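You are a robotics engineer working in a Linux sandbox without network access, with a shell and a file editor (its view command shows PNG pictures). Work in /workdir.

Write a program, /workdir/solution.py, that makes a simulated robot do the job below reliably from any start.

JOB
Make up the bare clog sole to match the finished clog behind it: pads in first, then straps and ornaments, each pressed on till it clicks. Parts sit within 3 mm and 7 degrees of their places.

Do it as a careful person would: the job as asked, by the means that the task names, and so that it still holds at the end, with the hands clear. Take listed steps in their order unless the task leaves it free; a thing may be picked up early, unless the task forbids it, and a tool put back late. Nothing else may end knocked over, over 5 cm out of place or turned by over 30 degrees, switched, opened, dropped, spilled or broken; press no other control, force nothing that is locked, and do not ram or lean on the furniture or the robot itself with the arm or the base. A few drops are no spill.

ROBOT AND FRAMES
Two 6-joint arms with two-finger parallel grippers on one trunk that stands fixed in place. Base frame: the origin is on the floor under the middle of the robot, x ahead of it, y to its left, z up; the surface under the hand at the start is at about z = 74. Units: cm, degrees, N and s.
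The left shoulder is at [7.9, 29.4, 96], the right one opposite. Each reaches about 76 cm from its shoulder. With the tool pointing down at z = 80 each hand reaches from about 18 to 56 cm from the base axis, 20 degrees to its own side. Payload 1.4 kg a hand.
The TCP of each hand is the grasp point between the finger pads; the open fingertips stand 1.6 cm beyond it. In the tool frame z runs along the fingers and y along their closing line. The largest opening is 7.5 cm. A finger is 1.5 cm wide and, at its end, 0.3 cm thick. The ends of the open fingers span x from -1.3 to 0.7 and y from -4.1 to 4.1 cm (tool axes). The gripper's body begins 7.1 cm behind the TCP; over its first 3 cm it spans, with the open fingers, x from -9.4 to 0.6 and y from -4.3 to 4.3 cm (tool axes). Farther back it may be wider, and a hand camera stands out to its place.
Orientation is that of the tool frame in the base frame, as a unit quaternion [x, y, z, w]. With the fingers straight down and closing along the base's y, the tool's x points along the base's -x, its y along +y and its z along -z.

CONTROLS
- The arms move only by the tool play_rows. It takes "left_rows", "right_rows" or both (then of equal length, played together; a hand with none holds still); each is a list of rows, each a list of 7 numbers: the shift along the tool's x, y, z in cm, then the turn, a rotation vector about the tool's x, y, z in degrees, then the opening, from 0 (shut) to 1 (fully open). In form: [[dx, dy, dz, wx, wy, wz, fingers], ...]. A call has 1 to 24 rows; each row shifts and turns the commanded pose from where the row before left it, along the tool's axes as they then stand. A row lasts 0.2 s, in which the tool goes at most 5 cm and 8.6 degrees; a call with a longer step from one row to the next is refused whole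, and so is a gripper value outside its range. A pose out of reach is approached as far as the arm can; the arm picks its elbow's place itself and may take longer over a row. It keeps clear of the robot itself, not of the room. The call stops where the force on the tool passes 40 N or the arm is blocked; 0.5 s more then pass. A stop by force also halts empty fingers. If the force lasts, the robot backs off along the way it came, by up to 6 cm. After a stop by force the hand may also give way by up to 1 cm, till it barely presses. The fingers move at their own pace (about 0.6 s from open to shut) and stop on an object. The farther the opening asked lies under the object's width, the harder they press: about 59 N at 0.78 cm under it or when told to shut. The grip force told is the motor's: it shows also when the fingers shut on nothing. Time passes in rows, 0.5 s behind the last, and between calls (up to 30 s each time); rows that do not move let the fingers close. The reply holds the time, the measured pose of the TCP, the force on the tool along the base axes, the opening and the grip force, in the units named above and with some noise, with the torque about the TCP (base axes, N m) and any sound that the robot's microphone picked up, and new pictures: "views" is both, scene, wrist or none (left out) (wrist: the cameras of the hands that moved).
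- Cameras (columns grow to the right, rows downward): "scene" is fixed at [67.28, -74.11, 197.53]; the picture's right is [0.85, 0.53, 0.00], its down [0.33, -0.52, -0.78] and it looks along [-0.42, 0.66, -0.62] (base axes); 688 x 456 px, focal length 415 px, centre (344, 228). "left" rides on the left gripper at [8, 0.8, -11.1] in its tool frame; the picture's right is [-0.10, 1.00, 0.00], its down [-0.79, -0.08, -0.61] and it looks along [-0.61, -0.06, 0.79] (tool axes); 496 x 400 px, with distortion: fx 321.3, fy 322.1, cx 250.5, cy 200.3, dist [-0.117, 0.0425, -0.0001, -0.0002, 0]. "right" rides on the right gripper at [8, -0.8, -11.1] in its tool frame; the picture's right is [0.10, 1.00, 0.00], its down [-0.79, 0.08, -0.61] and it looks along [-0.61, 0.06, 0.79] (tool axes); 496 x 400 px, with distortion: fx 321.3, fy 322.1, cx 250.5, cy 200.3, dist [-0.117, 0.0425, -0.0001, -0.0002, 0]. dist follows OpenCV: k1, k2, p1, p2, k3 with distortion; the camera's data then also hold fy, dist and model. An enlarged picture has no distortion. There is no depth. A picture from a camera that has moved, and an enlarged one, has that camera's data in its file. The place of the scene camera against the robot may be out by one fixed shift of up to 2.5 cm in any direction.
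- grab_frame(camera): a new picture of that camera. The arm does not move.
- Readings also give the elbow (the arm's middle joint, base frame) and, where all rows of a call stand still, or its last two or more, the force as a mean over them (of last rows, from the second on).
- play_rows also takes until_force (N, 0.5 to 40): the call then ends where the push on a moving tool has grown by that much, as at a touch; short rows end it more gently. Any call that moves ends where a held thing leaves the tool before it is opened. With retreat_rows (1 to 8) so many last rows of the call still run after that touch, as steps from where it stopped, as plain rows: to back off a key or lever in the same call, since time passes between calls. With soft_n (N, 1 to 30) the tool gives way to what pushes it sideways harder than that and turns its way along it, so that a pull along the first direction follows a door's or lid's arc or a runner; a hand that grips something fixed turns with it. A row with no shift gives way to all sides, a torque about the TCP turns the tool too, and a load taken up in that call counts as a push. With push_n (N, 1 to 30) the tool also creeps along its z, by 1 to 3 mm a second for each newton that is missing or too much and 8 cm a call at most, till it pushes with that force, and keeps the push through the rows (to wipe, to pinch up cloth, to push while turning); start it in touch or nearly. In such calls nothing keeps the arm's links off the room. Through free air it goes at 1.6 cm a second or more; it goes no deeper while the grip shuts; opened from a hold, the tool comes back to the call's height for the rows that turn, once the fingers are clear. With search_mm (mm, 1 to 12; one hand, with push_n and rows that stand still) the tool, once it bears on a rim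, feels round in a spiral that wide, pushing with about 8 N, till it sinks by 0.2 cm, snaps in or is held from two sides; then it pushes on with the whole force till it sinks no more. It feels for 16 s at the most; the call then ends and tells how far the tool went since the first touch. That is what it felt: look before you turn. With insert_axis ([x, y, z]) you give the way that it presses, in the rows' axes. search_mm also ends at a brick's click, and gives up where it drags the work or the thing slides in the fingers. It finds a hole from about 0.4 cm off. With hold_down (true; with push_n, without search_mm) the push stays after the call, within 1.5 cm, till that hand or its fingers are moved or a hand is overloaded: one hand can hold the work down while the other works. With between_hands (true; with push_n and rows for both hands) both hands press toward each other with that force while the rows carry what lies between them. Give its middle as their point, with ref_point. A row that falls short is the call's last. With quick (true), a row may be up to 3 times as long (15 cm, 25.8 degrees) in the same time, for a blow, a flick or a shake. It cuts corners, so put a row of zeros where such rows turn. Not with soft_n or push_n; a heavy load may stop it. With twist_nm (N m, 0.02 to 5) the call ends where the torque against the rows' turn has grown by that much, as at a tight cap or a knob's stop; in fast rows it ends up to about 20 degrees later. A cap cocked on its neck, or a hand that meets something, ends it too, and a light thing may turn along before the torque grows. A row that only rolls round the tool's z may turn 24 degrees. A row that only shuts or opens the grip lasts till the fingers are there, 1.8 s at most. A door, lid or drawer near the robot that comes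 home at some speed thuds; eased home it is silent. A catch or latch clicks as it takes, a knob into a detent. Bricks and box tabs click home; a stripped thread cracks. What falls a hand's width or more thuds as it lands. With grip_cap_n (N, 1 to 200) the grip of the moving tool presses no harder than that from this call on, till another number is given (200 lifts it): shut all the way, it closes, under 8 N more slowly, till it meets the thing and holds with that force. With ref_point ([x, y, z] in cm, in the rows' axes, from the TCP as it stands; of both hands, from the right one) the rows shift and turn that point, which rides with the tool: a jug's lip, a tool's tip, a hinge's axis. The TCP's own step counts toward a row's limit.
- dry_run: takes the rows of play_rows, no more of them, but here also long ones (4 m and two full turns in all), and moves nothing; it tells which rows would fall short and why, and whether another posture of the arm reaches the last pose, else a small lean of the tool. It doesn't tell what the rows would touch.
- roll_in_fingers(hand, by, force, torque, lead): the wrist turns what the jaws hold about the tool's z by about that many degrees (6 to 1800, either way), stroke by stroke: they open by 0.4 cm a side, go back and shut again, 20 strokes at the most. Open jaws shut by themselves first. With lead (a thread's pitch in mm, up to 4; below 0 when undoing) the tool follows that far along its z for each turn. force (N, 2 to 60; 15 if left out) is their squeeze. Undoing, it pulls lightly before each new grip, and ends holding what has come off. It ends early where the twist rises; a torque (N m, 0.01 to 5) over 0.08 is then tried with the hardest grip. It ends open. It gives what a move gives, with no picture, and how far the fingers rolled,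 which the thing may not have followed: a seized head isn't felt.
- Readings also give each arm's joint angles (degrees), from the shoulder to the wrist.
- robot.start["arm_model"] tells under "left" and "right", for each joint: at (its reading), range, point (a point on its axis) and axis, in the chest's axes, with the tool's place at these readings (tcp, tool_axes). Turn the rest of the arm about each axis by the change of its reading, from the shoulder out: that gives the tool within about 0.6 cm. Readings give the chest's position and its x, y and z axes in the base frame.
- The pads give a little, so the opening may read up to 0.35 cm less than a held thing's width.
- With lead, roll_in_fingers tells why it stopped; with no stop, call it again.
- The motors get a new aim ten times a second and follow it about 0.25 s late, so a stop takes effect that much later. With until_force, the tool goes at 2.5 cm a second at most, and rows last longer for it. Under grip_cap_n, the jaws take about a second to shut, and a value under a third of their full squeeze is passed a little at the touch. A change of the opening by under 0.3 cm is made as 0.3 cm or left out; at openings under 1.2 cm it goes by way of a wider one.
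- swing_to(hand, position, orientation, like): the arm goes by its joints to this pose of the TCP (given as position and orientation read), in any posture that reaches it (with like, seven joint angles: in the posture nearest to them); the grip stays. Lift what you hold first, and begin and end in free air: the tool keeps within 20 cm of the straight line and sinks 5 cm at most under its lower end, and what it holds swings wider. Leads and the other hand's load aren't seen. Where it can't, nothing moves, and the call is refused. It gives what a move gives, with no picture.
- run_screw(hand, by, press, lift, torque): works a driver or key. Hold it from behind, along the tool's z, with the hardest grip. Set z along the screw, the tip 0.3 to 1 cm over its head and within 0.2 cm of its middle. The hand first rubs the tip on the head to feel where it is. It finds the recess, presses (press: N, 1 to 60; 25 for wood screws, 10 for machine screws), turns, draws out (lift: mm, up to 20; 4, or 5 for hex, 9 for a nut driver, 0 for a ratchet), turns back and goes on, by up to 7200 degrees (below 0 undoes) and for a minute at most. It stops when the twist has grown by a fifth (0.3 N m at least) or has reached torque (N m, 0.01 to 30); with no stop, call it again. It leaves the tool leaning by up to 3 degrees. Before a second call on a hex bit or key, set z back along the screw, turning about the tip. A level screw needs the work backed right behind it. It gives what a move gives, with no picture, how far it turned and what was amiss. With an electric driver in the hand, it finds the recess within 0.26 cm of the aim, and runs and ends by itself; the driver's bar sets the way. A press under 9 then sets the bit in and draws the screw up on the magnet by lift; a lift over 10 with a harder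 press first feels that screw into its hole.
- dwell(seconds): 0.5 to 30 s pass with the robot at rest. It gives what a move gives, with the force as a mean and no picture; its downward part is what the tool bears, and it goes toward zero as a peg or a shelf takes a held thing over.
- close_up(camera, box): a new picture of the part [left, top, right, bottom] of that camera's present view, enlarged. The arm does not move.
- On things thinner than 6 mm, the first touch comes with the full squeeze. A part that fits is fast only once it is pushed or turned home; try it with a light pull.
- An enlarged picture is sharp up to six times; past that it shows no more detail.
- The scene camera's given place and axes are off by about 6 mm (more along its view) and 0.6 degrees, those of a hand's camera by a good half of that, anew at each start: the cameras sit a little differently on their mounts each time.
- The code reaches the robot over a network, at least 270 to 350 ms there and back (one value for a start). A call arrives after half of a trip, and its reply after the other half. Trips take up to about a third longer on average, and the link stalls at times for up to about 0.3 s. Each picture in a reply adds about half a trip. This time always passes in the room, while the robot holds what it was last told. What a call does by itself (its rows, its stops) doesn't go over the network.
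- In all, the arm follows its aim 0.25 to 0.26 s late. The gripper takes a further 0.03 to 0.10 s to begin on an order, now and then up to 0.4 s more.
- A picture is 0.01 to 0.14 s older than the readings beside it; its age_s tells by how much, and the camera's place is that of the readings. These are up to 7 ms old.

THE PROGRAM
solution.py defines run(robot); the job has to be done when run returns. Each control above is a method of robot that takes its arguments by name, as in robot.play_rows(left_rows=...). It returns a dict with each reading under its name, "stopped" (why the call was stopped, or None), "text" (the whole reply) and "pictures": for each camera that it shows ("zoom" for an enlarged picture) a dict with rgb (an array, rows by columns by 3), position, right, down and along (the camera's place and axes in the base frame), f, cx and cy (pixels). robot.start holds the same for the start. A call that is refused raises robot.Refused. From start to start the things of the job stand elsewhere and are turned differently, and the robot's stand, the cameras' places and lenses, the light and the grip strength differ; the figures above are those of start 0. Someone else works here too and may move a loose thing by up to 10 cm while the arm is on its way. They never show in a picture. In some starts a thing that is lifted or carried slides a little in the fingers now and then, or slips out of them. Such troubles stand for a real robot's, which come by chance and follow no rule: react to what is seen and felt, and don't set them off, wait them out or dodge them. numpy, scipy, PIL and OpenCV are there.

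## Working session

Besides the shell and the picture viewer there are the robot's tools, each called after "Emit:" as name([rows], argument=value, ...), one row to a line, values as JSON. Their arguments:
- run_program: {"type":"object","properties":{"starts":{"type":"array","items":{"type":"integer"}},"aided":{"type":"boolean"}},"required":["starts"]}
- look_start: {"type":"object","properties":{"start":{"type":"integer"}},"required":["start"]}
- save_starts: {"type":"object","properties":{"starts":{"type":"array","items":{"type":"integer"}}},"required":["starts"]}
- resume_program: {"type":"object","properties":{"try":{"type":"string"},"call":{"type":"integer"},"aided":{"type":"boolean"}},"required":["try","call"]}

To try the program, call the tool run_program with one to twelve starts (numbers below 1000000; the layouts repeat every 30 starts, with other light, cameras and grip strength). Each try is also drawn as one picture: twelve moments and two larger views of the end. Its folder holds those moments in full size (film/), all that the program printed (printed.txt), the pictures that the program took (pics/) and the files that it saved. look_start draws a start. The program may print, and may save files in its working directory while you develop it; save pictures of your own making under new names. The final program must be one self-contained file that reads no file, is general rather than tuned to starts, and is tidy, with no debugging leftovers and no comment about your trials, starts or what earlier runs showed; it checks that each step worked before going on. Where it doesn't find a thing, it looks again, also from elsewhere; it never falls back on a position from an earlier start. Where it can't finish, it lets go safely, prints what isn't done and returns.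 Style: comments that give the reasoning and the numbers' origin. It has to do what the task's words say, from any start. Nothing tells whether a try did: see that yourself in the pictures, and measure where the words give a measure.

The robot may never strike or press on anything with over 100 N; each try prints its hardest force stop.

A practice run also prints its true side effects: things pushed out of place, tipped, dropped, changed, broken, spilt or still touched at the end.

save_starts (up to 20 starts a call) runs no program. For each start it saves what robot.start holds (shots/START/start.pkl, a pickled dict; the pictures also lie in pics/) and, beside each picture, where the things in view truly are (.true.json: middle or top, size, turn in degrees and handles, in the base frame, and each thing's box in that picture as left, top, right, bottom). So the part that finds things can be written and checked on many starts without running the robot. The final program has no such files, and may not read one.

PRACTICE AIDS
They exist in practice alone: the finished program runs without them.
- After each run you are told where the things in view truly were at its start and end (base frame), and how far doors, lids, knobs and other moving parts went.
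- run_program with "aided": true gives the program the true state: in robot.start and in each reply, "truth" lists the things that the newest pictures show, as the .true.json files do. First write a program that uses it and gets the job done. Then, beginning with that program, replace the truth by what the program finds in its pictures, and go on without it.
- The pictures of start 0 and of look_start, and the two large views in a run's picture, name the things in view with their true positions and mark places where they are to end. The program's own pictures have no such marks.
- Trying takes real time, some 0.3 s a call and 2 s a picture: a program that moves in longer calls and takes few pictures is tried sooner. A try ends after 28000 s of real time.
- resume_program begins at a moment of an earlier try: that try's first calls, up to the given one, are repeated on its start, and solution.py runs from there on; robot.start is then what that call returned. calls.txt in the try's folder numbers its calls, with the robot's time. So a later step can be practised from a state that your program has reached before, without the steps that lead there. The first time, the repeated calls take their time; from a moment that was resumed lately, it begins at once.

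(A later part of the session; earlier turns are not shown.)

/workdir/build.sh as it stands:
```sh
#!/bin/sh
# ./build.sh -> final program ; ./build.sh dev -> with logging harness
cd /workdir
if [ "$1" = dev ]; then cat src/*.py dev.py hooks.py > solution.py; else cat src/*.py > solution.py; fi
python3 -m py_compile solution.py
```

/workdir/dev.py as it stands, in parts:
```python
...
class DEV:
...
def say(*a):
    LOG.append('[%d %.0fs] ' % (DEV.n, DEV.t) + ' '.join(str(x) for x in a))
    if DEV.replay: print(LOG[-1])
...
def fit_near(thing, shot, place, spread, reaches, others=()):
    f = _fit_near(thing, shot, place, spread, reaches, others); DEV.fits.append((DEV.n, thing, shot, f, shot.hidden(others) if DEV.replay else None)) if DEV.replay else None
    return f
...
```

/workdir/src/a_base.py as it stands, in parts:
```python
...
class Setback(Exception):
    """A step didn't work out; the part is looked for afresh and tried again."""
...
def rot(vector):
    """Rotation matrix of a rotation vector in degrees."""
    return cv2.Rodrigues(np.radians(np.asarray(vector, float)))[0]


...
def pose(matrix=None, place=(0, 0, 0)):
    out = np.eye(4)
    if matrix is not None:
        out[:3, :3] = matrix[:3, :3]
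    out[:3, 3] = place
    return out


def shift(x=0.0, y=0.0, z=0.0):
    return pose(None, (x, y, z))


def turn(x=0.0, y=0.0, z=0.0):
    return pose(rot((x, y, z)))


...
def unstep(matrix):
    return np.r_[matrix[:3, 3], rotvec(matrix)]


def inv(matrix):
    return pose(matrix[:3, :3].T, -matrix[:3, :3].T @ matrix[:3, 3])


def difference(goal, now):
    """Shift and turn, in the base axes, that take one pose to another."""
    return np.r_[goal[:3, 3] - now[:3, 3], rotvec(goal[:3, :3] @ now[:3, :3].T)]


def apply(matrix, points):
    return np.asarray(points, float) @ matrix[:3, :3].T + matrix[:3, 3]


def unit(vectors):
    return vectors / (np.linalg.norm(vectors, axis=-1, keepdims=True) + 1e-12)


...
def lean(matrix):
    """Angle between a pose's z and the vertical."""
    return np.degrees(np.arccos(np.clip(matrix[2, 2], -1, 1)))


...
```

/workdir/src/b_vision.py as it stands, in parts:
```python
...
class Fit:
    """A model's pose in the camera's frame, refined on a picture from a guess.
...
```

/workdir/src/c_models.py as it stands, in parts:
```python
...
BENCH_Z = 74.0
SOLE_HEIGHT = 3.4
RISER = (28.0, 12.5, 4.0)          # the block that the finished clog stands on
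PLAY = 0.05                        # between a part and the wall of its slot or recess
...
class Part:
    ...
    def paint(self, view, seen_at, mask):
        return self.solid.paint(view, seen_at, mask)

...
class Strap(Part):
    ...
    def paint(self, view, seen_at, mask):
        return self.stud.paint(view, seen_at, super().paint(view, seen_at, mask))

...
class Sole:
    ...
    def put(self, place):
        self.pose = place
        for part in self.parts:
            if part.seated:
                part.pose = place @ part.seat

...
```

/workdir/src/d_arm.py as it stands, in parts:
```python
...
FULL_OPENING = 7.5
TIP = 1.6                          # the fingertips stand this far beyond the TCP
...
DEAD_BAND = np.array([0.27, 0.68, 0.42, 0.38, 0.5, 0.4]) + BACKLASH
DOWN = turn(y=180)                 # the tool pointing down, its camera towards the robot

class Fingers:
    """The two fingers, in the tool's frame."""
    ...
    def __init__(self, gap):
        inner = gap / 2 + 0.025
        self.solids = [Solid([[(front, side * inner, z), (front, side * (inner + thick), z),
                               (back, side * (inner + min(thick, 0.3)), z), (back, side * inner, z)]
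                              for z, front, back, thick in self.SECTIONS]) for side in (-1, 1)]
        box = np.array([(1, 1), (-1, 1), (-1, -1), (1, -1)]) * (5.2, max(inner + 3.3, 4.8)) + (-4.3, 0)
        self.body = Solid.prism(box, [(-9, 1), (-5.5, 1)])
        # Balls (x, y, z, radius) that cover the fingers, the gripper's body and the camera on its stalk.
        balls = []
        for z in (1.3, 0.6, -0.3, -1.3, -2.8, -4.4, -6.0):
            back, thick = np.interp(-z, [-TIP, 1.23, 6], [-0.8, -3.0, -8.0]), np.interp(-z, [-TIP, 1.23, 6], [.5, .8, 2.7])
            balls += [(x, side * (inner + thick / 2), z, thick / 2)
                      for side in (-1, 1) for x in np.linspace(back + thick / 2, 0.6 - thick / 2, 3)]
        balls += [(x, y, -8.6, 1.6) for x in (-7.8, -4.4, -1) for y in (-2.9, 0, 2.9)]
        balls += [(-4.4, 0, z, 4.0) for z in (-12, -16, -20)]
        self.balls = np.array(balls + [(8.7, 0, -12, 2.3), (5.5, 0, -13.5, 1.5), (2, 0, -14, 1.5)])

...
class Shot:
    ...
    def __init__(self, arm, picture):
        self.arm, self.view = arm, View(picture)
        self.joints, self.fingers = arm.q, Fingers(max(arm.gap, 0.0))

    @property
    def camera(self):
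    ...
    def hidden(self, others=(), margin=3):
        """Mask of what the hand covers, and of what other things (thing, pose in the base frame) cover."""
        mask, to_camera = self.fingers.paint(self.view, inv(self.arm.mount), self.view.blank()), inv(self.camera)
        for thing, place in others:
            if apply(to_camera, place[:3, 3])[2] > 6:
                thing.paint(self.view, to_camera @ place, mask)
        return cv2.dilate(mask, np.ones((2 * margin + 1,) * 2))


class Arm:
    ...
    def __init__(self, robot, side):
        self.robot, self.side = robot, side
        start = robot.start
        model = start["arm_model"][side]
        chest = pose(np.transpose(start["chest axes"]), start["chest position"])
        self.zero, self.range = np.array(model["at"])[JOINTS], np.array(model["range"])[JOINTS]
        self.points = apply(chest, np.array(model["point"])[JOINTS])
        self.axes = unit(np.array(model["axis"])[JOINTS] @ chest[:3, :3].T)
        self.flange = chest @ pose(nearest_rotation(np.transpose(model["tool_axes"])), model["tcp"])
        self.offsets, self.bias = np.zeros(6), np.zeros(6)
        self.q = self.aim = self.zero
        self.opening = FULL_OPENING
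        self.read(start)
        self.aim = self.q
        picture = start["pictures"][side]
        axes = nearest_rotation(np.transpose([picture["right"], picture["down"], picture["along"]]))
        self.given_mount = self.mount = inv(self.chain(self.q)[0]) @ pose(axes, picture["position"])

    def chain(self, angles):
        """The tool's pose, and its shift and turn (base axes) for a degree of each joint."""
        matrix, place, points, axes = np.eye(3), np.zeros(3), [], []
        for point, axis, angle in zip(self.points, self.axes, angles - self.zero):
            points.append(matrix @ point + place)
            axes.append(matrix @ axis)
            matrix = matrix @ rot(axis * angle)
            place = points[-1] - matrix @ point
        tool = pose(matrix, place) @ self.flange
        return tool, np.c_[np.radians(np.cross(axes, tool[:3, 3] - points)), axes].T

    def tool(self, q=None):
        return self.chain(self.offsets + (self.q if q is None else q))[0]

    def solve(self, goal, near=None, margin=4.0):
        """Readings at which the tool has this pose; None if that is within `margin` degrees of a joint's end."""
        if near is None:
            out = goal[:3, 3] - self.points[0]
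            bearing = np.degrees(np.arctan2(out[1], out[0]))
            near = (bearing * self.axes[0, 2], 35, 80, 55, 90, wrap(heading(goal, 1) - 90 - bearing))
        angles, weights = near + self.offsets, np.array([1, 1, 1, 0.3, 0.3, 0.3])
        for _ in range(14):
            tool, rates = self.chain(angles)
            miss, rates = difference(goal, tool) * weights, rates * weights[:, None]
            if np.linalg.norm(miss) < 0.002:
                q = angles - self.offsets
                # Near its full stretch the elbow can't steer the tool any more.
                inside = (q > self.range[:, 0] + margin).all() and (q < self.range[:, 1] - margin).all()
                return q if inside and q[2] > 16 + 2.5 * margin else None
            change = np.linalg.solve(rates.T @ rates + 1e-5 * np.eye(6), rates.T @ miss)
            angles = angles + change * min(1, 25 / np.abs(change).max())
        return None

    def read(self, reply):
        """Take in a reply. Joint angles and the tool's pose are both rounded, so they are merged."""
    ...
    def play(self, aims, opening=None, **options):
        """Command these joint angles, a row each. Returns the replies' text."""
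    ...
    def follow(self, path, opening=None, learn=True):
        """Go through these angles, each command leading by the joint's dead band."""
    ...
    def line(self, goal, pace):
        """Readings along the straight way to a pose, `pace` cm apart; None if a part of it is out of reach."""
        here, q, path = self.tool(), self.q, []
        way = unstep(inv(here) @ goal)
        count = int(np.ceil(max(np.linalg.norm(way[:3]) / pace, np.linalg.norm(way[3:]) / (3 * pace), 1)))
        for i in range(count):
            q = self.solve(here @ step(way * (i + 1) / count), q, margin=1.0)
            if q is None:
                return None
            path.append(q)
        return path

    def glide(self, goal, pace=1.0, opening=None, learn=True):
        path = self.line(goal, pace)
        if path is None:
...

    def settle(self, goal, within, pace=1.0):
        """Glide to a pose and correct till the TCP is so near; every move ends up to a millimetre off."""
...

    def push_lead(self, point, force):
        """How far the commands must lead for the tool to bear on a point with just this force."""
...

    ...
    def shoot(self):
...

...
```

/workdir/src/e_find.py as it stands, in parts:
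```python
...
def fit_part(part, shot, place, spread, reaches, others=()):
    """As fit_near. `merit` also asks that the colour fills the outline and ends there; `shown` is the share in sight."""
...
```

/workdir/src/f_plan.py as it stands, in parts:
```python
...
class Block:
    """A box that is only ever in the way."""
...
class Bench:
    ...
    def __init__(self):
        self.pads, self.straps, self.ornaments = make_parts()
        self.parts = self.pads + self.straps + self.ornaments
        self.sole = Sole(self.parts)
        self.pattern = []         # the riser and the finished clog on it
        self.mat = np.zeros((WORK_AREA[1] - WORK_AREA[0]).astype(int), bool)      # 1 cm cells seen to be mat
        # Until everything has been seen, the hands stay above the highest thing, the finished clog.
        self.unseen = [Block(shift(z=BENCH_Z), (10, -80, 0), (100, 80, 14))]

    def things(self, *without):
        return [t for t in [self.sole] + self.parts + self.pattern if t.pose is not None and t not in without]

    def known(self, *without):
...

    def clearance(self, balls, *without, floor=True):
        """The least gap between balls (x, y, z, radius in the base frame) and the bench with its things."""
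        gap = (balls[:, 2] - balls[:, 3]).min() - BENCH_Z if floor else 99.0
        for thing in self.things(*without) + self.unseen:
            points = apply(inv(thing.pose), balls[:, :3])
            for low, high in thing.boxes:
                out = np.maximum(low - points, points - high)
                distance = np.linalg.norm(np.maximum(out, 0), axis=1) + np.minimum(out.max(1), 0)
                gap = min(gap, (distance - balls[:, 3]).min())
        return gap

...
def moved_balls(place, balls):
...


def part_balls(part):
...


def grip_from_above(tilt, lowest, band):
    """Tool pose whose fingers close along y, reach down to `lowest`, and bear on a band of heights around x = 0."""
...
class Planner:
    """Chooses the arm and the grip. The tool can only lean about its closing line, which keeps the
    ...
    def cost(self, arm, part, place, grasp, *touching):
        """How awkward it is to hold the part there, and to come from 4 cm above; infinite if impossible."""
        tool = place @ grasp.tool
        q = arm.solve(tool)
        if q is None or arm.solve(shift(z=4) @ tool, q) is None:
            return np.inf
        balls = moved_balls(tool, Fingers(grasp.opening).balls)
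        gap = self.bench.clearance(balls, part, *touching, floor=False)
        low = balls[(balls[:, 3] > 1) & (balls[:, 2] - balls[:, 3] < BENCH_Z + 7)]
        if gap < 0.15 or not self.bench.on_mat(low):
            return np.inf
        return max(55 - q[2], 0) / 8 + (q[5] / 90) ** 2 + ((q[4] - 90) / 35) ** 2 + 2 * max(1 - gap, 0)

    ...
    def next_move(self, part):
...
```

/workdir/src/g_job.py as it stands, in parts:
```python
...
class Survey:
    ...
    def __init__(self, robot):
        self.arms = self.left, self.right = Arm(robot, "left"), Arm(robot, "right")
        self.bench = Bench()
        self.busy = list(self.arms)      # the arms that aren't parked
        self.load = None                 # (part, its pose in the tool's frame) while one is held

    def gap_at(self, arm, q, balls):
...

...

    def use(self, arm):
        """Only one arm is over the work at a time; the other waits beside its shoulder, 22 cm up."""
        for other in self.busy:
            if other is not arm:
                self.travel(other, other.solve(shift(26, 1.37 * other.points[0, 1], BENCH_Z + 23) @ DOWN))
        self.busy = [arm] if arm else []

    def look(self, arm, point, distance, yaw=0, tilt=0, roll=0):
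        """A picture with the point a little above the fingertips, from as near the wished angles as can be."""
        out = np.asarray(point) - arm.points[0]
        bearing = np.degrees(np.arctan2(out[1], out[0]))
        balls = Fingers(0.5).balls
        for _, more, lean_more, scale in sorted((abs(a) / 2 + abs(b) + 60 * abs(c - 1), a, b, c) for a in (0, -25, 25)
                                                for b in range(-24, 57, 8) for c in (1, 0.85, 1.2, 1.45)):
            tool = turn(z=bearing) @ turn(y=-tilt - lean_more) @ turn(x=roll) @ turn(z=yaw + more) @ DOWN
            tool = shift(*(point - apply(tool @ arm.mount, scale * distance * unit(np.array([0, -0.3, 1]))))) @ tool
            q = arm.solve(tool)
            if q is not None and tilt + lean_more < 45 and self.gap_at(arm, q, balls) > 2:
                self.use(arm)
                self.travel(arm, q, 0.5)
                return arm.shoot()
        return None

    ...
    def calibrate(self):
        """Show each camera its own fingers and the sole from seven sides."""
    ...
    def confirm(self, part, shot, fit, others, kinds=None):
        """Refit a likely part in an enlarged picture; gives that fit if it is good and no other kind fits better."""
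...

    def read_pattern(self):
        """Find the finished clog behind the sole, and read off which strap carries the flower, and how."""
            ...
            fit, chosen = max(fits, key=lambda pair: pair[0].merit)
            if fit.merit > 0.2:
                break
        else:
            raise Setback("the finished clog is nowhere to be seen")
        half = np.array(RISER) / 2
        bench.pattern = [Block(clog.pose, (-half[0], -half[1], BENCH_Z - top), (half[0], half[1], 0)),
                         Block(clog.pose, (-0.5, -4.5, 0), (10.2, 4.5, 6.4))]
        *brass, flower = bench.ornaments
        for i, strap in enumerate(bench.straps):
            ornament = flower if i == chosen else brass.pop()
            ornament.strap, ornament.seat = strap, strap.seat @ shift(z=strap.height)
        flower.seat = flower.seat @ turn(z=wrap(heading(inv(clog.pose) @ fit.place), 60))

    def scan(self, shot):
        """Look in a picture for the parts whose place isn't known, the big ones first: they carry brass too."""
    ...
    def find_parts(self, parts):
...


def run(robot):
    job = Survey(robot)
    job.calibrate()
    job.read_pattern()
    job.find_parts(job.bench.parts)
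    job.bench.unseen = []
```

View /workdir/v/a.png

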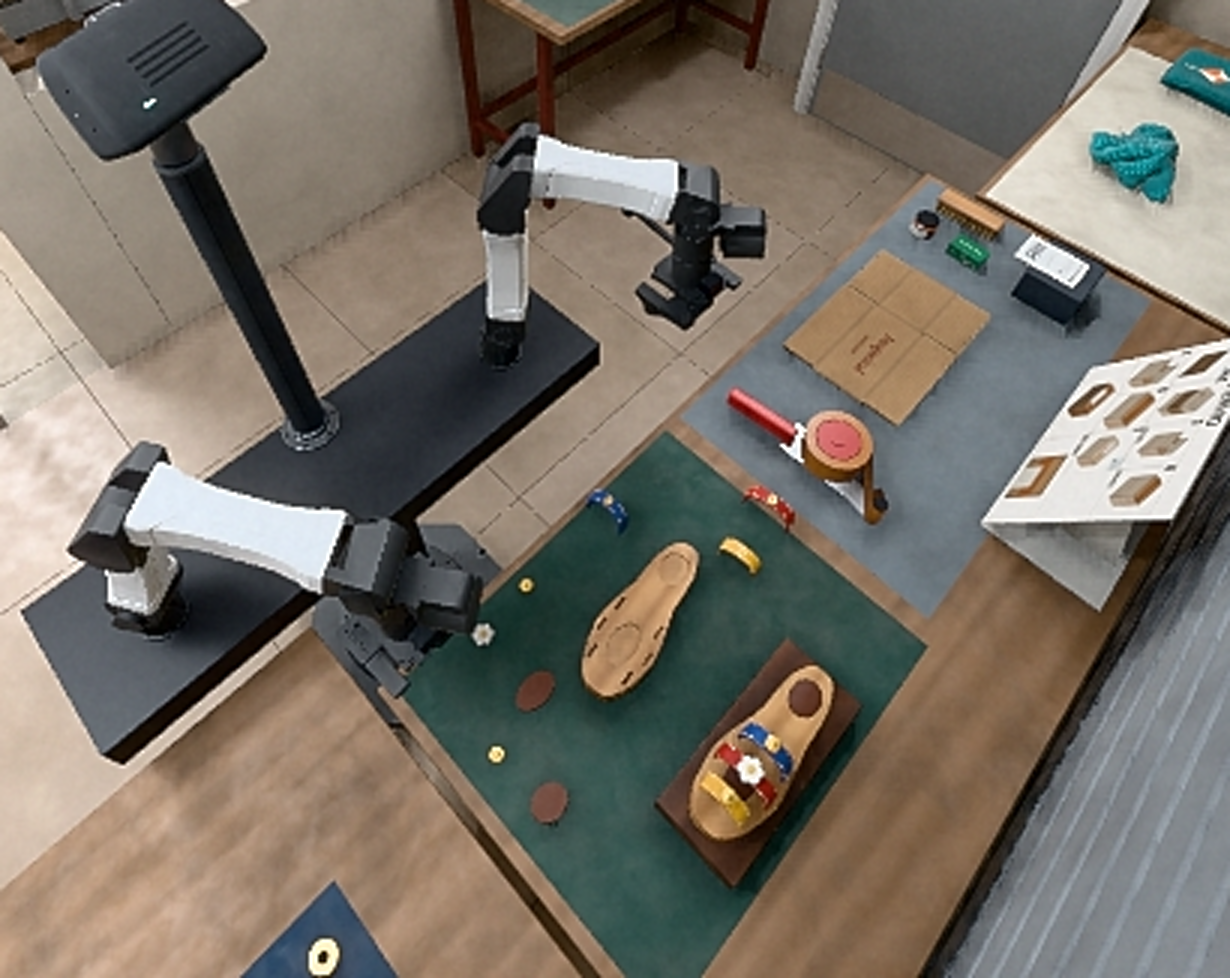

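```bash
cd /workdir && git mv src/g_job.py src/g_survey.py 2>/dev/null || mv src/g_job.py src/g_survey.py; python3 - <<'E'
def edit(f,*pairs):
    s=open(f).read()
    for a,b in pairs:
        assert s.count(a)==1,(f,a,s.count(a)); s=s.replace(a,b)
    open(f,'w').write(s)
open('ed.py','w').write('''def edit(f,*pairs):
    f='/workdir/'+f; s=open(f).read()
    for a,b in pairs:
        if isinstance(a,tuple):
            assert s.count(a[0])==1,(f,a,s.count(a[0])); i=s.index(a[0]); j=s.index(a[1],i+1) if a[1] else len(s); s=s[:i]+b+s[j:]
        else:
            assert s.count(a)==1,(f,a,s.count(a)); s=s.replace(a,b)
    open(f,'w').write(s)
''')
from ed import edit
edit('src/d_arm.py',
(('    def chain(self, angles):','    def tool(self'),'''    def links(self, angles):
        """The tool's pose, and a point on each joint's axis with its direction."""
        matrix, place, points, axes = np.eye(3), np.zeros(3), [], []
        for point, axis, angle in zip(self.points, self.axes, angles - self.zero):
            points.append(matrix @ point + place)
            axes.append(matrix @ axis)
            matrix = matrix @ rot(axis * angle)
            place = points[-1] - matrix @ point
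        return pose(matrix, place) @ self.flange, points, axes

    def chain(self, angles):
        """The tool's pose, and its shift and turn (base axes) for a degree of each joint."""
        tool, points, axes = self.links(angles)
        return tool, np.c_[np.radians(np.cross(axes, tool[:3, 3] - points)), axes].T

    def allows(self, q, margin):
        """Whether the arm can take these angles with `margin` degrees to spare."""
        tool, points, _ = self.links(q)
        upper, camera = unit(points[2] - points[1]), apply(tool, CAMERA_AT) - points[1]
        # Near its full stretch the elbow can't steer the tool any more. Folded up, it brings the
        # camera to the upper arm, and the robot halts when their middles are 5 cm apart.
        return ((q > self.range[:, 0] + margin).all() and (q < self.range[:, 1] - margin).all()
                and q[2] > 16 + 2.5 * margin
                and np.linalg.norm(camera - upper * np.clip(camera @ upper, -6, 26)) > 6 + margin / 3)

'''),
(('                q = angles - self.offsets\n','            change = np.linalg.solve(rates.T @ rates + 1e-5'),'''                return angles - self.offsets if self.allows(angles - self.offsets, margin) else None
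'''),
('''DOWN = turn(y=180) ''','''CAMERA_AT = (8.7, 0, -12)           # the middle of the camera's case, in the tool's frame
DOWN = turn(y=180) '''),
("[(8.7, 0, -12, 2.3),","[(*CAMERA_AT, 2.3),"),
("        self.opening = FULL_OPENING\n","        self.opening = FULL_OPENING\n        self.part, self.held = None, None       # what it holds, and that part's pose in the tool's frame\n"),
("        self.joints, self.fingers = arm.q, Fingers(max(arm.gap, 0.0))\n","        self.joints, self.fingers = arm.q, Fingers(max(arm.gap, 0.0))\n        self.part, self.held = arm.part, arm.held\n"),
('''        for thing, place in others:
            if apply''','''        if self.part:
            self.part.paint(self.view, inv(self.arm.mount) @ self.held, mask)
        for thing, place in others:
            if apply'''),
)
edit('src/f_plan.py',
(('        # Until everything has been seen','    def things'),'''        # The plate that the arms stand on and the mast, as the scene camera shows them.
        self.robot = [Block(np.eye(4), (-20, -48, 80), (11, 48, 92)), Block(np.eye(4), (-20, -4, 80), (3, 4, 200))]
        # Things may be moved unseen, so hands travel above them all: at first above the finished clog.
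        self.ceiling = BENCH_Z + RISER[2] + CLOG_HEIGHT

'''),
(('    def clearance','            points = apply(inv(thing.pose)'),'''    def clearance(self, balls, *without):
        """The least gap between balls (x, y, z, radius in the base frame) and the known things."""
        gap = np.inf
        for thing in self.things(*without) + self.robot:
'''),
)
s=open('src/f_plan.py').read().replace(', floor=False','');open('src/f_plan.py','w').write(s)
edit('src/c_models.py',('SOLE_HEIGHT = 3.4\n','SOLE_HEIGHT, CLOG_HEIGHT = 3.4, 9.6\n'))
edit('src/g_survey.py',
(('        self.load = None ','    def use(self'),'''
    def gaps(self, arm, q, opening=None):
        """How far the hand and its load would be from the known things, and above the ceiling."""
        balls = Fingers(max(arm.opening, opening or 0, arm.gap)).balls
        if arm.part:
            balls = np.vstack([balls, moved_balls(arm.held, part_balls(arm.part))])
        balls = moved_balls(arm.tool(q), balls)
        return self.bench.clearance(balls, arm.part), (balls[:, 2] - balls[:, 3]).min() - self.bench.ceiling

    def way_up(self, arm, q, opening=None):
        """Angles that lead from these to above the ceiling.

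        Backing out along the fingers keeps their place in the camera's view; where something is in
        the way of that, the hand goes straight up, and beyond its reach it raises the shoulder.
        """
        path = [q]
        while len(path) < 20:
            q = path[-1]
            tool, (gap, over) = arm.tool(q), self.gaps(arm, q, opening)
            if over > 1 and gap > 1.5:
                break
            steps = [arm.solve(goal, q, 1.0) for goal in (tool @ shift(z=-2), shift(z=2) @ tool)] + [q - (0, 2.5, 0, 0, 0, 0)]
            path.append(max((q for q in steps if q is not None), key=lambda q: min(self.gaps(arm, q, opening)[0], 1.5)))
        return path

    def go(self, arm, path, opening=None):
        arm.follow(path, opening, learn=False)
        if arm.stopped:
            raise Setback("the arm was stopped on its way")

    def travel(self, arm, goal, opening=None):
        """Rise and go to these angles by the joints, with the shoulder raised as far as is needed to clear all."""
        rise = self.way_up(arm, arm.q)
        if len(rise) > 1:
            self.go(arm, rise[1:])
        for degrees in (0, 3, 6, 10, 15, 22):
            up, path = np.array([0, -degrees, 0, 0, 0, 0]), []
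            for a, b in ((arm.q, arm.q + up), (arm.q + up, goal + up), (goal + up, goal)):
                way = difference(arm.tool(b), arm.tool(a))
                count = int(np.ceil(max(np.linalg.norm(way[:3]) / 3, np.abs(b - a).max() / 6.5)))
                path += [a + (b - a) * (i + 1) / count for i in range(count)]
            if all(min(np.subtract(self.gaps(arm, q, opening), (1, 0))) > 0 for q in path):
                break
        self.go(arm, path + [goal], opening)

'''),
("        balls = Fingers(0.5).balls\n",""),
("self.gap_at(arm, q, balls) > 2:","min(self.gaps(arm, q)) > 2:"),
("                self.travel(arm, q, 0.5)\n","                self.travel(arm, q, None if arm.part else 0.5)\n"),
("        *brass, flower = bench.ornaments\n","        bench.ceiling = BENCH_Z + CLOG_HEIGHT\n        *brass, flower = bench.ornaments\n"),
(("\n\ndef run(robot):",None),"\n\n"),
)
E
cat > src/h_job.py <<'E'
# ----------------------------------------------------------------------------- the job


class Job(Survey):
    """Takes the parts one by one and presses them home."""

    HOVER = 2.5          # the last look before a grip or a fit is from this far above it

    def approach(self, arm, tool, opening=None):
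        """Go to a place above the ceiling from which the tool can come down to this pose; gives the way down."""
        q = arm.solve(tool, margin=1.0)
        if q is None:
            raise Setback("it is out of reach")
        *way, top = self.way_up(arm, q, opening)
        self.use(arm)
        self.travel(arm, top, opening)
        return way[::-1] or [top]

    def sight(self, arm, part):
        """Refit a loose part from where the hand is. If it has been moved, the plan for it is void."""
        shot, others, before = arm.shoot(), self.bench.known(part), part.pose
        fit = fit_part(part, shot, before, (0.7, 0.15, 0.5, 6), (14, 10, 6, 4, 3, 2), others)
        fit = fit.merit > 0.25 and self.confirm(part, shot, fit, others)
        part.pose = fit.place if fit else None
        if not fit:
            self.scan(shot)
        if not fit or np.linalg.norm((fit.place - before)[:3, 3]) > 1.5:
            raise Setback("it was not where it had been seen")

    def pick(self, part, move):
        arm, grasp = move.arm, move.grasp
        self.approach(arm, shift(z=self.HOVER) @ part.pose @ grasp.tool, grasp.opening)
        self.sight(arm, part)
        q = arm.solve(shift(z=self.HOVER) @ part.pose @ grasp.tool, arm.q, 1.0)
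        self.go(arm, self.way_up(arm, q)[-2::-1])
        self.sight(arm, part)
        goal = part.pose @ grasp.tool
        arm.glide(shift(z=0.8) @ goal)
        arm.settle(goal, 0.1, 0.5)
        held = inv(arm.tool()) @ part.pose
        arm.play([arm.aim] * 5, 0)
        say('gripped', part.name, 'gap', arm.gap, 'of', grasp.width, 'moved', difference(arm.tool(), goal))
        arm.part, arm.held = part, held
        part.pose = None
        arm.glide(shift(z=self.HOVER) @ goal)
        self.see_held(arm, arm.shoot(), (0.3, 0.3, 0.2, 3, 3, 3))

    def see_held(self, arm, shot, spread):
        """Refit the part in the fingers, where it may have slid."""
        part = arm.part
        zoom = arm.zoom(shot, apply(arm.tool() @ arm.held, part.solid.points.mean(0)), 1.3 * np.ptp(part.solid.points, axis=0).max() + 2)
        zoom.part = None
        guess = inv(arm.mount) @ arm.held
        fit = Fit(part, zoom.view, guess, spread, (12, 8, 5, 3, 2), zoom.hidden())
        dbg(part, zoom, fit)
        say('held', part.name, 'score %.2f n %d' % (fit.score, fit.count), 'change', unstep(inv(guess) @ fit.pose), 'gap', arm.gap)
        arm.held = shot.held = arm.mount @ fit.pose
        return zoom

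    def see_seat(self, arm, shot, spread, reaches):
        sole, part = self.bench.sole, arm.part
        fit = fit_near(sole, shot, sole.pose, spread, reaches)
        say('sole score %.2f n %d' % (fit.score, fit.count), 'change', unstep(inv(sole.pose) @ fit.place))
        sole.put(fit.place)

    def seat(self, part, move):
        arm, sole = move.arm, self.bench.sole
        def goal(height):
            return sole.pose @ shift(z=part.depth + height) @ move.to @ inv(arm.held)
        def off():
            return unstep(inv(sole.pose @ move.to) @ arm.tool() @ arm.held)
        way = self.approach(arm, goal(self.HOVER))
        self.see_seat(arm, arm.shoot(), (0.7, 0.3, 0.7, 2), (14, 10, 6, 4, 3, 2))
        self.go(arm, way)
        self.see_seat(arm, arm.shoot(), (0.3, 0.15, 0.4, 1), (8, 6, 4, 3, 2))
        arm.glide(goal(1.0))
        for i in range(4):
            arm.glide(goal(0.35), 0.5)
            say('  by readings', off())
            shot = arm.shoot()
            self.see_held(arm, shot, (0.1, 0.1, 0.1, 1, 1, 1))
            self.see_seat(arm, shot, (0.15, 0.1, 0.3, 0.4), (4, 3, 2))
            say('  hover', off())
            if np.linalg.norm(off()[:2]) < 0.05:
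                break
        for h in (0.1, -0.1, -0.3, -0.5):
            arm.glide(goal(h), 0.5, learn=False)
            say('  down', h, off(), arm.force)
        base = arm.aim
        point = apply(arm.tool() @ arm.held, (0, 0, 0))
        lead = arm.push_lead(point, np.array([0, 0, -1.0]))
        for force in (2, 4, 7, 10, 14, 18, 22, 26, 30):
            text = arm.play([base + lead * force] * 2)
            say('  push', force, off(), arm.force, arm.gap)
            if 'click' in text or (force == 7 and isinstance(part, Pad)):
                break
        arm.play([base + lead * force / 2, base, base])
        shot = arm.shoot()
        self.see_held(arm, shot, (0.2, 0.2, 0.3, 2, 2, 2))
        self.see_seat(arm, shot, (0.15, 0.1, 0.3, 0.4), (4, 3, 2))
        say('  after', off())
        arm.play([arm.aim] * 3, move.grasp.width + 1)
        arm.part = None
        arm.glide(shift(z=2) @ arm.tool())
        if isinstance(part, Pad) and 'click' not in text:
            tool = sole.pose @ move.to @ shift(z=0.8) @ grip_from_above(0, 0, (0, 0.1))
            tool[:3, :3] = arm.tool()[:3, :3]
            arm.glide(shift(z=1.5) @ tool, opening=0)
            arm.play([arm.aim] * 3)
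            for h in (0.6, 0.3, 0):
                arm.glide(shift(z=h) @ tool, 0.5, learn=h > 0.5)
                say('  tip', h, difference(arm.tool(), tool)[:3], arm.force)
            base = arm.aim
            lead = arm.push_lead(apply(arm.tool(), (0, 0, TIP)), np.array([0, 0, -1.0]))
            for force in (2, 4, 7, 10, 14, 18, 22, 26, 30):
                text = arm.play([base + lead * force] * 2)
                say('  tip push', force, difference(arm.tool(), tool), arm.force)
                if 'click' in text:
                    break
            arm.play([base + lead * force / 2, base, base])
            arm.glide(shift(z=2) @ tool)
        part.seated = True
        sole.put(sole.pose)


def run(robot):
    job = Job(robot)
    job.calibrate()
    job.read_pattern()
    job.find_parts(job.bench.parts)
    planner = Planner(job.arms, job.bench)
    for part in job.bench.parts:
        for _ in range(3):
            try:
                if part.pose is None:
                    job.find_parts([part])
                move = planner.next_move(part)
                say('move', part.name, move.arm.side, move.home, 'tilt %.0f' % (180 - lean(part.pose @ move.grasp.tool)))
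                if not move.home:
                    break
                job.pick(part, move)
                job.seat(part, move)
                break
            except Setback as trouble:
                say('SETBACK', trouble)
    job.use(None)
E
cat >> dev.py <<'E'
def dbg(thing, shot, fit):
    if DEV.replay: DEV.fits.append((DEV.n, thing, shot, fit, shot.hidden()))
E
python3 tab.py | awk '/^==/{s=$2} /strap/&&$NF==90{l[s]=1} /bare/{b[s]=$4 $5 " " $(NF-1)} END{for(i=0;i<30;i++) printf "%d:%s%s  ", i, b[i], l[i]?" LYING":""}'; ./build.sh dev
```

```text
0:[45.8,13.5, -10.0  1:[47.3,17.7, 84.0  2:[51.8,14.2, -95.0 LYING  3:[49.9,17.8, -83.0  4:[55.9,17.5, -85.0 LYING  5:[33.5,7.1, -100.0 LYING  6:[49.4,8.7, -104.0 LYING  7:[57.9,6.9, -112.0 LYING  8:[46.9,16.5, -90.0 LYING  9:[40.1,7.0, 11.0  10:[47.7,11.9, -81.0 LYING  11:[42.7,10.8, -85.0 LYING  12:[49.5,16.1, -72.0  13:[59.3,7.9, -94.0  14:[50.2,14.4, -93.0 LYING  15:[49.6,17.2, -100.0 LYING  16:[36.0,7.2, -74.0 LYING  17:[44.5,7.2, -105.0  18:[51.5,2.4, -73.0  19:[53.9,8.4, -86.0  20:[44.7,10.8, -82.0 LYING  21:[59.3,18.1, -107.0  22:[47.5,15.8, -86.0 LYING  23:[50.1,20.5, -80.0 LYING  24:[55.4,5.8, -96.0  25:[54.0,14.7, -84.0 LYING  26:[48.1,15.7, -80.0  27:[46.0,7.2, -73.0 LYING  28:[47.1,15.9, -84.0 LYING  29:[45.3,10.1, -89.0  
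```

Emit:
run_program(starts=[3], aided=true)

```text
start 3: the program ran to its end; ended at 390 s after 297 calls; force stops 0; side effects: clog strap instep is still touched; picture: runs/014_start3/film.png
truly, at the start (base frame, cm): bare clog sole middle [49.9, 17.8, 75.7], turned -83.0 degrees; round clog pad middle [56.8, -7.8, 74.4], turned -98.0 degrees; long clog pad middle [45.8, 0.1, 74.4], turned -92.0 degrees; yellow clog strap middle [54.4, 34.9, 76.2], turned -85.0 degrees; brass ornament middle [34.2, 9.1, 74.4], turned -104.0 degrees; red clog strap middle [52.9, 44.4, 76.8], turned -85.0 degrees; flower ornament middle [35.0, -0.1, 74.4], turned -67.0 degrees; blue clog strap middle [35.2, 25.7, 77.4], turned -87.0 degrees; brass ornament middle [47.9, -8.9, 74.4], turned -80.0 degrees; red tape gun middle [50.7, 59.2, 76.9], turned 5.0 degrees; knob rose middle [49.3, -37.0, 74.4], turned -90.0 degrees; small brown carton right bottom flap middle [39.1, 79.5, 74.4], turned to -0.0 degrees (shut 90.0, open 0.0); small brown carton back bottom flap middle [38.7, 83.0, 75.1], turned to 0.0 degrees (shut 90.0, open 0.0)
truly, at the end (base frame, cm): bare clog sole middle [49.9, 17.8, 75.7], turned -83.0 degrees; round clog pad middle [56.8, -7.8, 74.4], turned -98.0 degrees; yellow clog strap middle [51.2, 9.3, 78.7], turned -83.0 degrees; red clog strap middle [50.5, 13.0, 79.2], turned -82.0 degrees; flower ornament middle [35.0, -0.1, 74.4], turned -67.0 degrees; blue clog strap middle [53.1, 7.9, 90.7], turned -116.0 degrees; brass ornament middle [47.9, -8.9, 74.4], turned -80.0 degrees; finished clog middle [72.8, 15.5, 82.8], turned -90.0 degrees; pattern riser middle [72.8, 15.5, 76.0], turned -90.0 degrees; latch follower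 middle [49.3, -49.2, 75.1], turned -90.0 degrees; knob rose middle [49.3, -37.0, 74.4], turned -90.0 degrees; latch bolt middle [55.4, -44.2, 74.9], turned -90.0 degrees; dead bolt middle [61.3, -45.7, 75.2], turned -90.0 degrees
truly, parts that move: small brown carton right bottom flap turns from 90 (shut) to 0 (open) degrees: -0 at the start, -0 to -0 on the way, -0 at the end; small brown carton back bottom flap turns from 90 (shut) to 0 (open) degrees: 0 at the start, 0 to 0 on the way, 0 at the end; small brown carton back wall turns from 90 (shut) to 0 (open) degrees: 178 at the start, 178 to 178 on the way, 178 at the end; small brown carton back top flap turns from 90 (shut) to 0 (open) degrees: 0 at the start, 0 to 0 on the way, 0 at the end; small brown carton right wall turns from 90 (shut) to 0 (open) degrees: 2 at the start, 2 to 2 on the way, 2 at the end; small brown carton right top flap turns from 90 (shut) to 0 (open) degrees: -0 at the start, -0 to -0 on the way, -0 at the end
EXC Traceback (most recent call last):
  File "solution.py", line 1528, in run
    try: _run(Rec(robot))
         ~~~~^^^^^^^^^^^^
  File "solution.py", line 1463, in run
    move = planner.next_move(part)
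  File "solution.py", line 1106, in next_move
    if lean(part.pose) < 45:
       ~~~~^^^^^^^^^^^
  File "solution.py", line 79, in lean
    return np.degrees(np.arccos(np.clip(matrix[2, 2], -1, 1)))
                                        ~~~~~~^^^^^^
TypeError: 'NoneType' object is not subscriptable

cpu 12
```

```bash
cd /workdir && cut -c1-190 runs/014_start3/log.txt | head -150
```

```text
[38 63s] calib miss 0.17 n 14 scores [1.0, 1.0, 1.0, 1.0, 0.99, 0.97, 0.98, 0.99, 0.99, 0.97, 0.97, 1.0, 1.0, 1.0] fing [0.91, 0.9] vs truth [0.99 0.22 0.  ] yaw -82.6/-83.0 tilt 0
[38 63s]     left [ 0.6  -0.14 -0.28 -1.84  1.52 -1.67] [-0.23  0.5  -0.7  -0.57 -0.15  0.25]
[38 63s]     right [-0.4   0.8  -0.76 -1.68 -1.33 -4.52] [-0.25 -0.17 -0.28  0.27  0.16  0.  ]
[42 74s] pattern [73.83 15.71 81.5 ] -92.92536088397287 [('brass ornament', 'blue strap', np.float64(0.0)), ('brass ornament', 'yellow strap', np.float64(0.0)), ('flower ornament', 'red stra
[45 78s] confirm long pad [46.72  0.08 73.93] coarse 0.86 score 0.99 cover 0.96 shown 1.00 vs truth [ 1.03 -0.1  -0.2 ] yaw 88.4/-92.0 tilt 0
[46 78s] confirm brass ornament [35.04  9.09 74.02] coarse 0.95 score 1.00 cover 0.95 shown 1.00 vs truth [0.89 0.07 0.3 ] yaw 23.5/-104.0 tilt 0
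[47 78s] confirm brass ornament [48.82 -8.97 74.02] coarse 0.76 score 0.93 cover 0.96 shown 1.00 vs truth [0.93 0.07 0.24] yaw 16.7/-80.0 tilt 0
[48 78s] confirm flower ornament [35.85 -0.15 74.08] coarse 0.73 score 1.00 cover 0.71 shown 1.00 vs truth [ 0.91 -0.01  0.21] yaw 23.5/-67.0 tilt 0
[53 87s] confirm round pad [57.89 -8.01 73.97] coarse 0.83 score 0.99 cover 0.96 shown 1.00 vs truth [ 1.13 -0.19 -0.01] yaw 81.3/-98.0 tilt 0
[56 91s] confirm yellow strap [55.58 35.01 74.01] coarse 0.88 score 0.86 cover 0.96 shown 1.00 vs truth [1.1  0.12 0.21] yaw 95.1/-85.0 tilt 0
[57 91s] confirm red strap [53.98 44.56 73.96] coarse 0.83 score 0.97 cover 0.87 shown 1.00 vs truth [1.02 0.17 0.01] yaw 95.7/-85.0 tilt 0
[60 94s] confirm blue strap [36.1  25.91 73.92] coarse 0.75 score 0.69 cover 0.83 shown 0.85 vs truth [ 0.92  0.09 -0.33] yaw 92.1/-87.0 tilt 0
[60 94s] find_parts missing []
[60 94s] move long pad left True tilt 8
[63 101s] confirm long pad [46.59 -0.47 73.66] coarse 0.93 score 0.80 cover 0.98 shown 1.00 vs truth [ 0.82 -0.33 -0.12] yaw 89.7/-92.0 tilt 0
[66 104s] confirm long pad [39.06  6.29 74.1 ] coarse 0.93 score 1.00 cover 0.96 shown 0.82 vs truth [ 0.79 -0.1   0.13] yaw 88.4/-91.0 tilt 0
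[66 104s] SETBACK it was not where it had been seen
[66 104s] move long pad left True tilt 0
[70 110s] confirm long pad [39.07  6.23 73.91] coarse 0.79 score 0.94 cover 0.97 shown 1.00 vs truth [ 0.77 -0.24 -0.37] yaw 88.9/-91.0 tilt 0
[73 113s] confirm long pad [39.16  6.32 73.75] coarse 0.86 score 0.83 cover 0.97 shown 1.00 vs truth [0.9  0.15 0.05] yaw 89.4/-91.0 tilt 0
[79 122s] gripped long pad gap 3.84 of 4.0 moved [-0.03 -0.05 -0.01 -0.1   0.08 -0.07]
[82 123s] held long pad score 0.99 n 111 change [-0.13 -0.04  0.07 -0.92  0.32 -0.83] gap 3.84
[85 128s] sole score 1.00 n 200 change [ 0.06 -0.03  0.13 -0.06 -0.3   0.  ]
[87 130s] sole score 1.00 n 174 change [ 0.   -0.04  0.07  0.02 -0.09 -0.09]
[89 134s]   by readings [-0.02  0.07  0.72  0.26  0.06 -0.01]
[91 134s] held long pad score 0.92 n 101 change [ 0.01 -0.    0.01 -0.09 -0.11  0.03] gap 3.84
[91 134s] sole score 1.00 n 140 change [-0.04 -0.04 -0.05 -0.01  0.08  0.1 ]
[91 134s]   hover [-0.05  0.04  0.79  0.16  0.03 -0.08]
[92 136s]   by readings [ 0.07 -0.1   0.76 -0.08 -0.03  0.06]
[94 136s] held long pad score 0.93 n 104 change [ 0.06  0.01  0.08 -0.19 -0.44  0.57] gap 3.84
[94 136s] sole score 0.99 n 133 change [ 0.02  0.03  0.02  0.01 -0.04 -0.02]
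[94 136s]   hover [ 0.16 -0.06  0.82 -0.26 -0.51  0.65]
[95 138s]   by readings [ 0.27  0.27  0.66  0.61 -0.5  -0.41]
[97 138s] held long pad score 0.94 n 104 change [-0.07 -0.01 -0.09 -0.05  0.13 -0.68] gap 3.84
[97 138s] sole score 0.99 n 136 change [ 0.   -0.   -0.   -0.02 -0.04 -0.03]
[97 138s]   hover [ 0.2   0.25  0.56  0.56 -0.4  -1.06]
[98 140s]   by readings [ 0.07  0.14  0.83  0.19 -0.18  0.38]
[100 140s] held long pad score 0.97 n 108 change [ 0.   -0.   -0.    0.05  0.02  0.07] gap 3.84
[100 140s] sole score 1.00 n 145 change [-0.03  0.05  0.01  0.    0.02  0.03]
[100 140s]   hover [ 0.04  0.19  0.82  0.24 -0.14  0.42]
[101 143s]   down 0.1 [-0.24 -0.29  0.93 -0.39  0.44 -0.08] [-8.5  4.2  0.6]
[102 144s]   down -0.1 [0.1  0.05 0.35 0.01 0.1  0.18] [ 7.2 -3.4 -0.9]
[103 145s]   down -0.3 [ 0.05  0.08  0.33 -0.05 -0.07 -0.15] [ 0.2  0.5 -0.9]
[104 146s]   down -0.5 [0.   0.12 0.32 0.   0.02 0.05] [ 1.1 -0.3  0.6]
[105 147s]   push 2 [0.01 0.16 0.25 0.07 0.03 0.05] [ 2.1 -0.9  3.4] 3.84
[106 148s]   push 4 [-0.02  0.13  0.26  0.06  0.09  0.05] [ 0.4 -0.5  4. ] 3.84
[107 150s]   push 7 [-0.03  0.15  0.18  0.22  0.01  0.27] [-5.9  3.8  6.2] 3.84
[110 151s] held long pad score 0.95 n 104 change [-0.01 -0.01  0.03 -1.07 -1.01 -0.59] gap 3.84
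[110 151s] sole score 0.99 n 130 change [ 0.07 -0.06 -0.05  0.01 -0.02 -0.09]
[110 151s]   after [-0.01  0.03  0.37 -0.85 -1.   -0.15]
[115 160s]   tip 0.6 [-0.03 -0.19  0.8 ] [-2.6  1.5  1.2]
[116 161s]   tip 0.3 [ 0.01 -0.17  0.83] [ 0.2 -0.9  0.8]
[117 162s]   tip 0 [ 0.3  -0.21  0.49] [-2.9  1.4  0.6]
[118 164s]   tip push 2 [ 0.25 -0.28 -0.01 -0.58 -0.59 -0.01] [-0.2 -0.2  1.8]
[119 165s]   tip push 4 [ 0.26 -0.28 -0.06 -0.63 -0.48 -0.  ] [-4.2  1.7  3.3]
[120 166s]   tip push 7 [ 0.2  -0.26 -0.12 -0.59 -0.39 -0.  ] [0.  0.1 7.9]
[121 167s]   tip push 10 [ 0.17 -0.28 -0.15 -0.69 -0.35  0.  ] [ 0.6 -2.1 10.3]
[122 168s]   tip push 14 [ 0.12 -0.26 -0.21 -0.66 -0.28  0.  ] [ 2.3 -1.9 14.9]
[123 170s]   tip push 18 [ 0.08 -0.24 -0.25 -0.64 -0.2  -0.  ] [ 1.8 -1.1 17.6]
[124 171s]   tip push 22 [ 0.04 -0.21 -0.33 -0.66 -0.24  0.01] [ 0.6 -2.  23.2]
[125 172s]   tip push 26 [-0.07 -0.18 -0.44 -0.49  0.25  0.01] [ 0.5 -0.8 26. ]
[126 174s]   tip push 30 [-0.19 -0.12 -0.72 -0.33  0.62  0.01] [-0.8  0.9 29.1]
[128 177s] SETBACK no arm reaches it
[128 177s] SETBACK no arm reaches it
[128 177s] SETBACK no arm reaches it
[128 177s] move yellow strap left True tilt 14
[132 183s] confirm yellow strap [55.46 35.04 74.19] coarse 0.94 score 0.87 cover 0.96 shown 1.00 vs truth [1.11 0.15 0.21] yaw 95.3/-85.0 tilt 0
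[135 186s] confirm yellow strap [55.46 35.13 74.13] coarse 0.93 score 0.89 cover 0.96 shown 1.00 vs truth [1.1  0.23 0.17] yaw 95.1/-85.0 tilt 0
[142 196s] gripped yellow strap gap 1.93 of 2.0 moved [ 0.1   0.05  0.09  0.11 -0.1   0.1 ]
[145 198s] held yellow strap score 0.89 n 154 change [-0.03 -0.02 -0.02  0.04  0.56  0.01] gap 1.93
[148 204s] sole score 1.00 n 169 change [-0.08  0.12 -0.07  0.26  0.19  0.15]
[150 206s] sole score 1.00 n 173 change [ 0.1   0.01  0.14  0.09 -0.1  -0.02]
[152 209s]   by readings [-0.05 -0.04  1.34 -0.48 -0.12 -0.11]
[154 209s] held yellow strap score 0.85 n 148 change [ 0.   -0.    0.   -0.05 -0.05  0.03] gap 1.93
[154 209s] sole score 0.99 n 182 change [-0.01 -0.12 -0.07 -0.14  0.09 -0.1 ]
[154 209s]   hover [-0.05 -0.18  1.42 -0.67 -0.08  0.02]
[155 211s]   by readings [-0.1   0.2   1.02  0.47  0.23 -0.18]
[157 211s] held yellow strap score 0.86 n 150 change [-0.    0.   -0.    0.04  0.05 -0.04] gap 1.93
[157 211s] sole score 0.99 n 167 change [-0.01  0.06 -0.   -0.02  0.    0.15]
[157 211s]   hover [-0.12  0.29  1.02  0.5   0.28 -0.36]
[158 214s]   by readings [ 0.09  0.01  1.06  0.16 -0.26  0.01]
[160 214s] held yellow strap score 0.87 n 153 change [ 0.   -0.01 -0.   -0.09 -0.01  0.01] gap 1.93
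[160 214s] sole score 1.00 n 179 change [ 0.03  0.   -0.02 -0.04  0.04 -0.1 ]
[160 214s]   hover [ 0.12 -0.02  1.09  0.02 -0.23  0.12]
[161 216s]   by readings [-0.14 -0.21  1.32 -0.25  0.29  0.05]
[163 216s] held yellow strap score 0.85 n 148 change [ 0.    0.01  0.    0.07 -0.01  0.  ] gap 1.93
[163 216s] sole score 0.99 n 180 change [-0.02 -0.05  0.07 -0.01 -0.02 -0.02]
[163 216s]   hover [-0.16 -0.25  1.25 -0.18  0.27  0.08]
[164 218s]   down 0.1 [-0.04 -0.24  0.96 -0.43 -0.17  0.09] [ 1.4  0.4 -0.7]
[165 219s]   down -0.1 [-0.12 -0.19  0.93 -0.32  0.06 -0.16] [ 5.4 -2.8 -0.4]
[166 220s]   down -0.3 [-0.09 -0.17  0.87 -0.32  0.21 -0.11] [ 5.3 -3.6  3.7]
[167 222s]   down -0.5 [-0.1  -0.2   0.85 -0.36  0.2  -0.1 ] [-5.7  1.4  2.8]
[168 223s]   push 2 [-0.08 -0.18  0.83 -0.32  0.17 -0.1 ] [ 1.4 -0.1  5.5] 1.93
[169 224s]   push 4 [-0.07 -0.24  0.69 -0.51  0.16 -0.08] [-3.7  2.3  5.4] 1.93
[170 225s]   push 7 [-0.08 -0.26  0.67 -0.5   0.16 -0.07] [-3.3  1.9  8.1] 1.93
[171 227s]   push 10 [-0.04 -0.23  0.63 -0.43  0.12 -0.04] [-2.   0.4 11.5] 1.93
[172 228s]   push 14 [-0.   -0.16  0.57 -0.33  0.05 -0.04] [-0.3  0.4 16.1] 1.93
[173 229s]   push 18 [ 0.02 -0.13  0.51 -0.23 -0.01 -0.04] [-2.2  1.  20.1] 1.93
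[174 230s]   push 22 [ 0.17  0.07  0.31  0.18 -0.31 -0.01] [-1.8  0.2 25. ] 1.93
[175 232s]   push 26 [ 0.3   0.26 -0.1   0.68 -0.66 -0.  ] [-0.9  0.4 26. ] 1.93
[176 233s]    TEXT stops so far: 1
[176 233s]    TEXT stopped in row 2 (left hand): the arm was blocked; the commanded pose is now the measured one
[176 233s]   push 30 [-0.06 -0.31  0.71 -0.52  0.09 -0.  ] [ 2.5 -0.7  3. ] 1.93
[177 235s]    TEXT stops so far: 1
[179 235s] held yellow strap score 0.72 n 122 change [ 0.    0.08 -0.04  1.48 -0.21 -0.17] gap 1.93
[179 235s] sole score 0.99 n 177 change [-0.06 -0.06 -0.15 -0.17  0.11  0.05]
[179 235s]   after [-0.12 -0.29  0.78  0.69  0.07 -0.15]
[180 238s]    TEXT stops so far: 1
[181 239s]    TEXT stops so far: 1
[181 239s] move red strap left True tilt 8
[182 240s]    TEXT stops so far: 1
[183 244s]    TEXT stops so far: 1
[185 244s] confirm red strap [54.1  44.56 74.08] coarse 0.73 score 0.99 cover 0.87 shown 1.00 vs truth [1.16 0.22 0.09] yaw 95.7/-85.0 tilt 0
[186 246s]    TEXT stops so far: 1
[188 246s] confirm red strap [53.94 44.67 74.15] coarse 0.86 score 0.99 cover 0.86 shown 1.00 vs truth [1.03 0.25 0.08] yaw 95.7/-85.0 tilt 0
[189 249s]    TEXT stops so far: 1
[190 250s]    TEXT stops so far: 1
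[191 251s]    TEXT stops so far: 1
[192 252s]    TEXT stops so far: 1
[193 254s]    TEXT stops so far: 1
[194 255s]    TEXT stops so far: 1
[195 257s]    TEXT stops so far: 1
[195 257s] gripped red strap gap 1.93 of 2.0 moved [ 0.14  0.37  0.28  0.86 -0.14  0.09]
[196 258s]    TEXT stops so far: 1
[198 258s] held red strap score 0.38 n 75 change [ 0.14 -0.17  0.12 -1.12 -0.67  0.8 ] gap 1.93
[199 261s]    TEXT stops so far: 1
[200 265s]    TEXT stops so far: 1
[201 265s] sole score 1.00 n 281 change [-0.08  0.11  0.07  0.17  0.05  0.18]
[202 267s]    TEXT stops so far: 1
[203 267s] sole score 0.96 n 256 change [ 0.08 -0.03 -0.01  0.05  0.1  -0.09]
[204 269s]    TEXT stops so far: 1
[205 270s]    TEXT stops so far: 1
[205 270s]   by readings [ 0.05  0.09  0.8   0.11  0.03 -0.04]
[207 270s] held red strap score 0.33 n 63 change [ 0.01 -0.19 -0.13 -0.2  -0.05 -0.16] gap 1.93
[207 270s] sole score 0.96 n 216 change [ 0.03  0.   -0.    0.06 -0.05 -0.09]
[207 270s]   hover [ 0.08 -0.11  0.67 -0.03 -0.07 -0.11]
[208 272s]    TEXT stops so far: 1
[208 272s]   by readings [ 0.11  0.04  1.    0.25 -0.11  0.19]
[210 272s] held red strap score 0.31 n 58 change [ 0.06  0.04 -0.01 -0.35 -0.84 -0.62] gap 1.93
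[210 272s] sole score 0.94 n 220 change [ 0.02  0.02 -0.02  0.03 -0.03  0.02]
[210 272s]   hover [ 0.19  0.1   1.01 -0.07 -0.97 -0.46]
[211 274s]    TEXT stops so far: 1
[211 274s]   by readings [ 0.13 -0.18  1.09 -0.21 -0.13 -0.02]
[213 274s] held red strap score 0.31 n 60 change [ 0.01 -0.12 -0.07  0.44 -0.13 -0.15] gap 1.93
[213 274s] sole score 0.93 n 224 change [-0.   -0.01  0.04  0.05 -0.03 -0.08]
[213 274s]   hover [ 0.14 -0.31  0.97  0.29 -0.29 -0.09]
[214 276s]    TEXT stops so far: 1
[214 276s]   by readings [ 0.27  0.12  0.83  0.39 -0.29  0.23]
[216 276s] held red strap score 0.28 n 52 change [ 0.04  0.07  0.04 -0.14 -0.37 -0.4 ] gap 1.93
[216 276s] sole score 0.93 n 213 change [ 0.01  0.05  0.07  0.03 -0.03  0.06]
```

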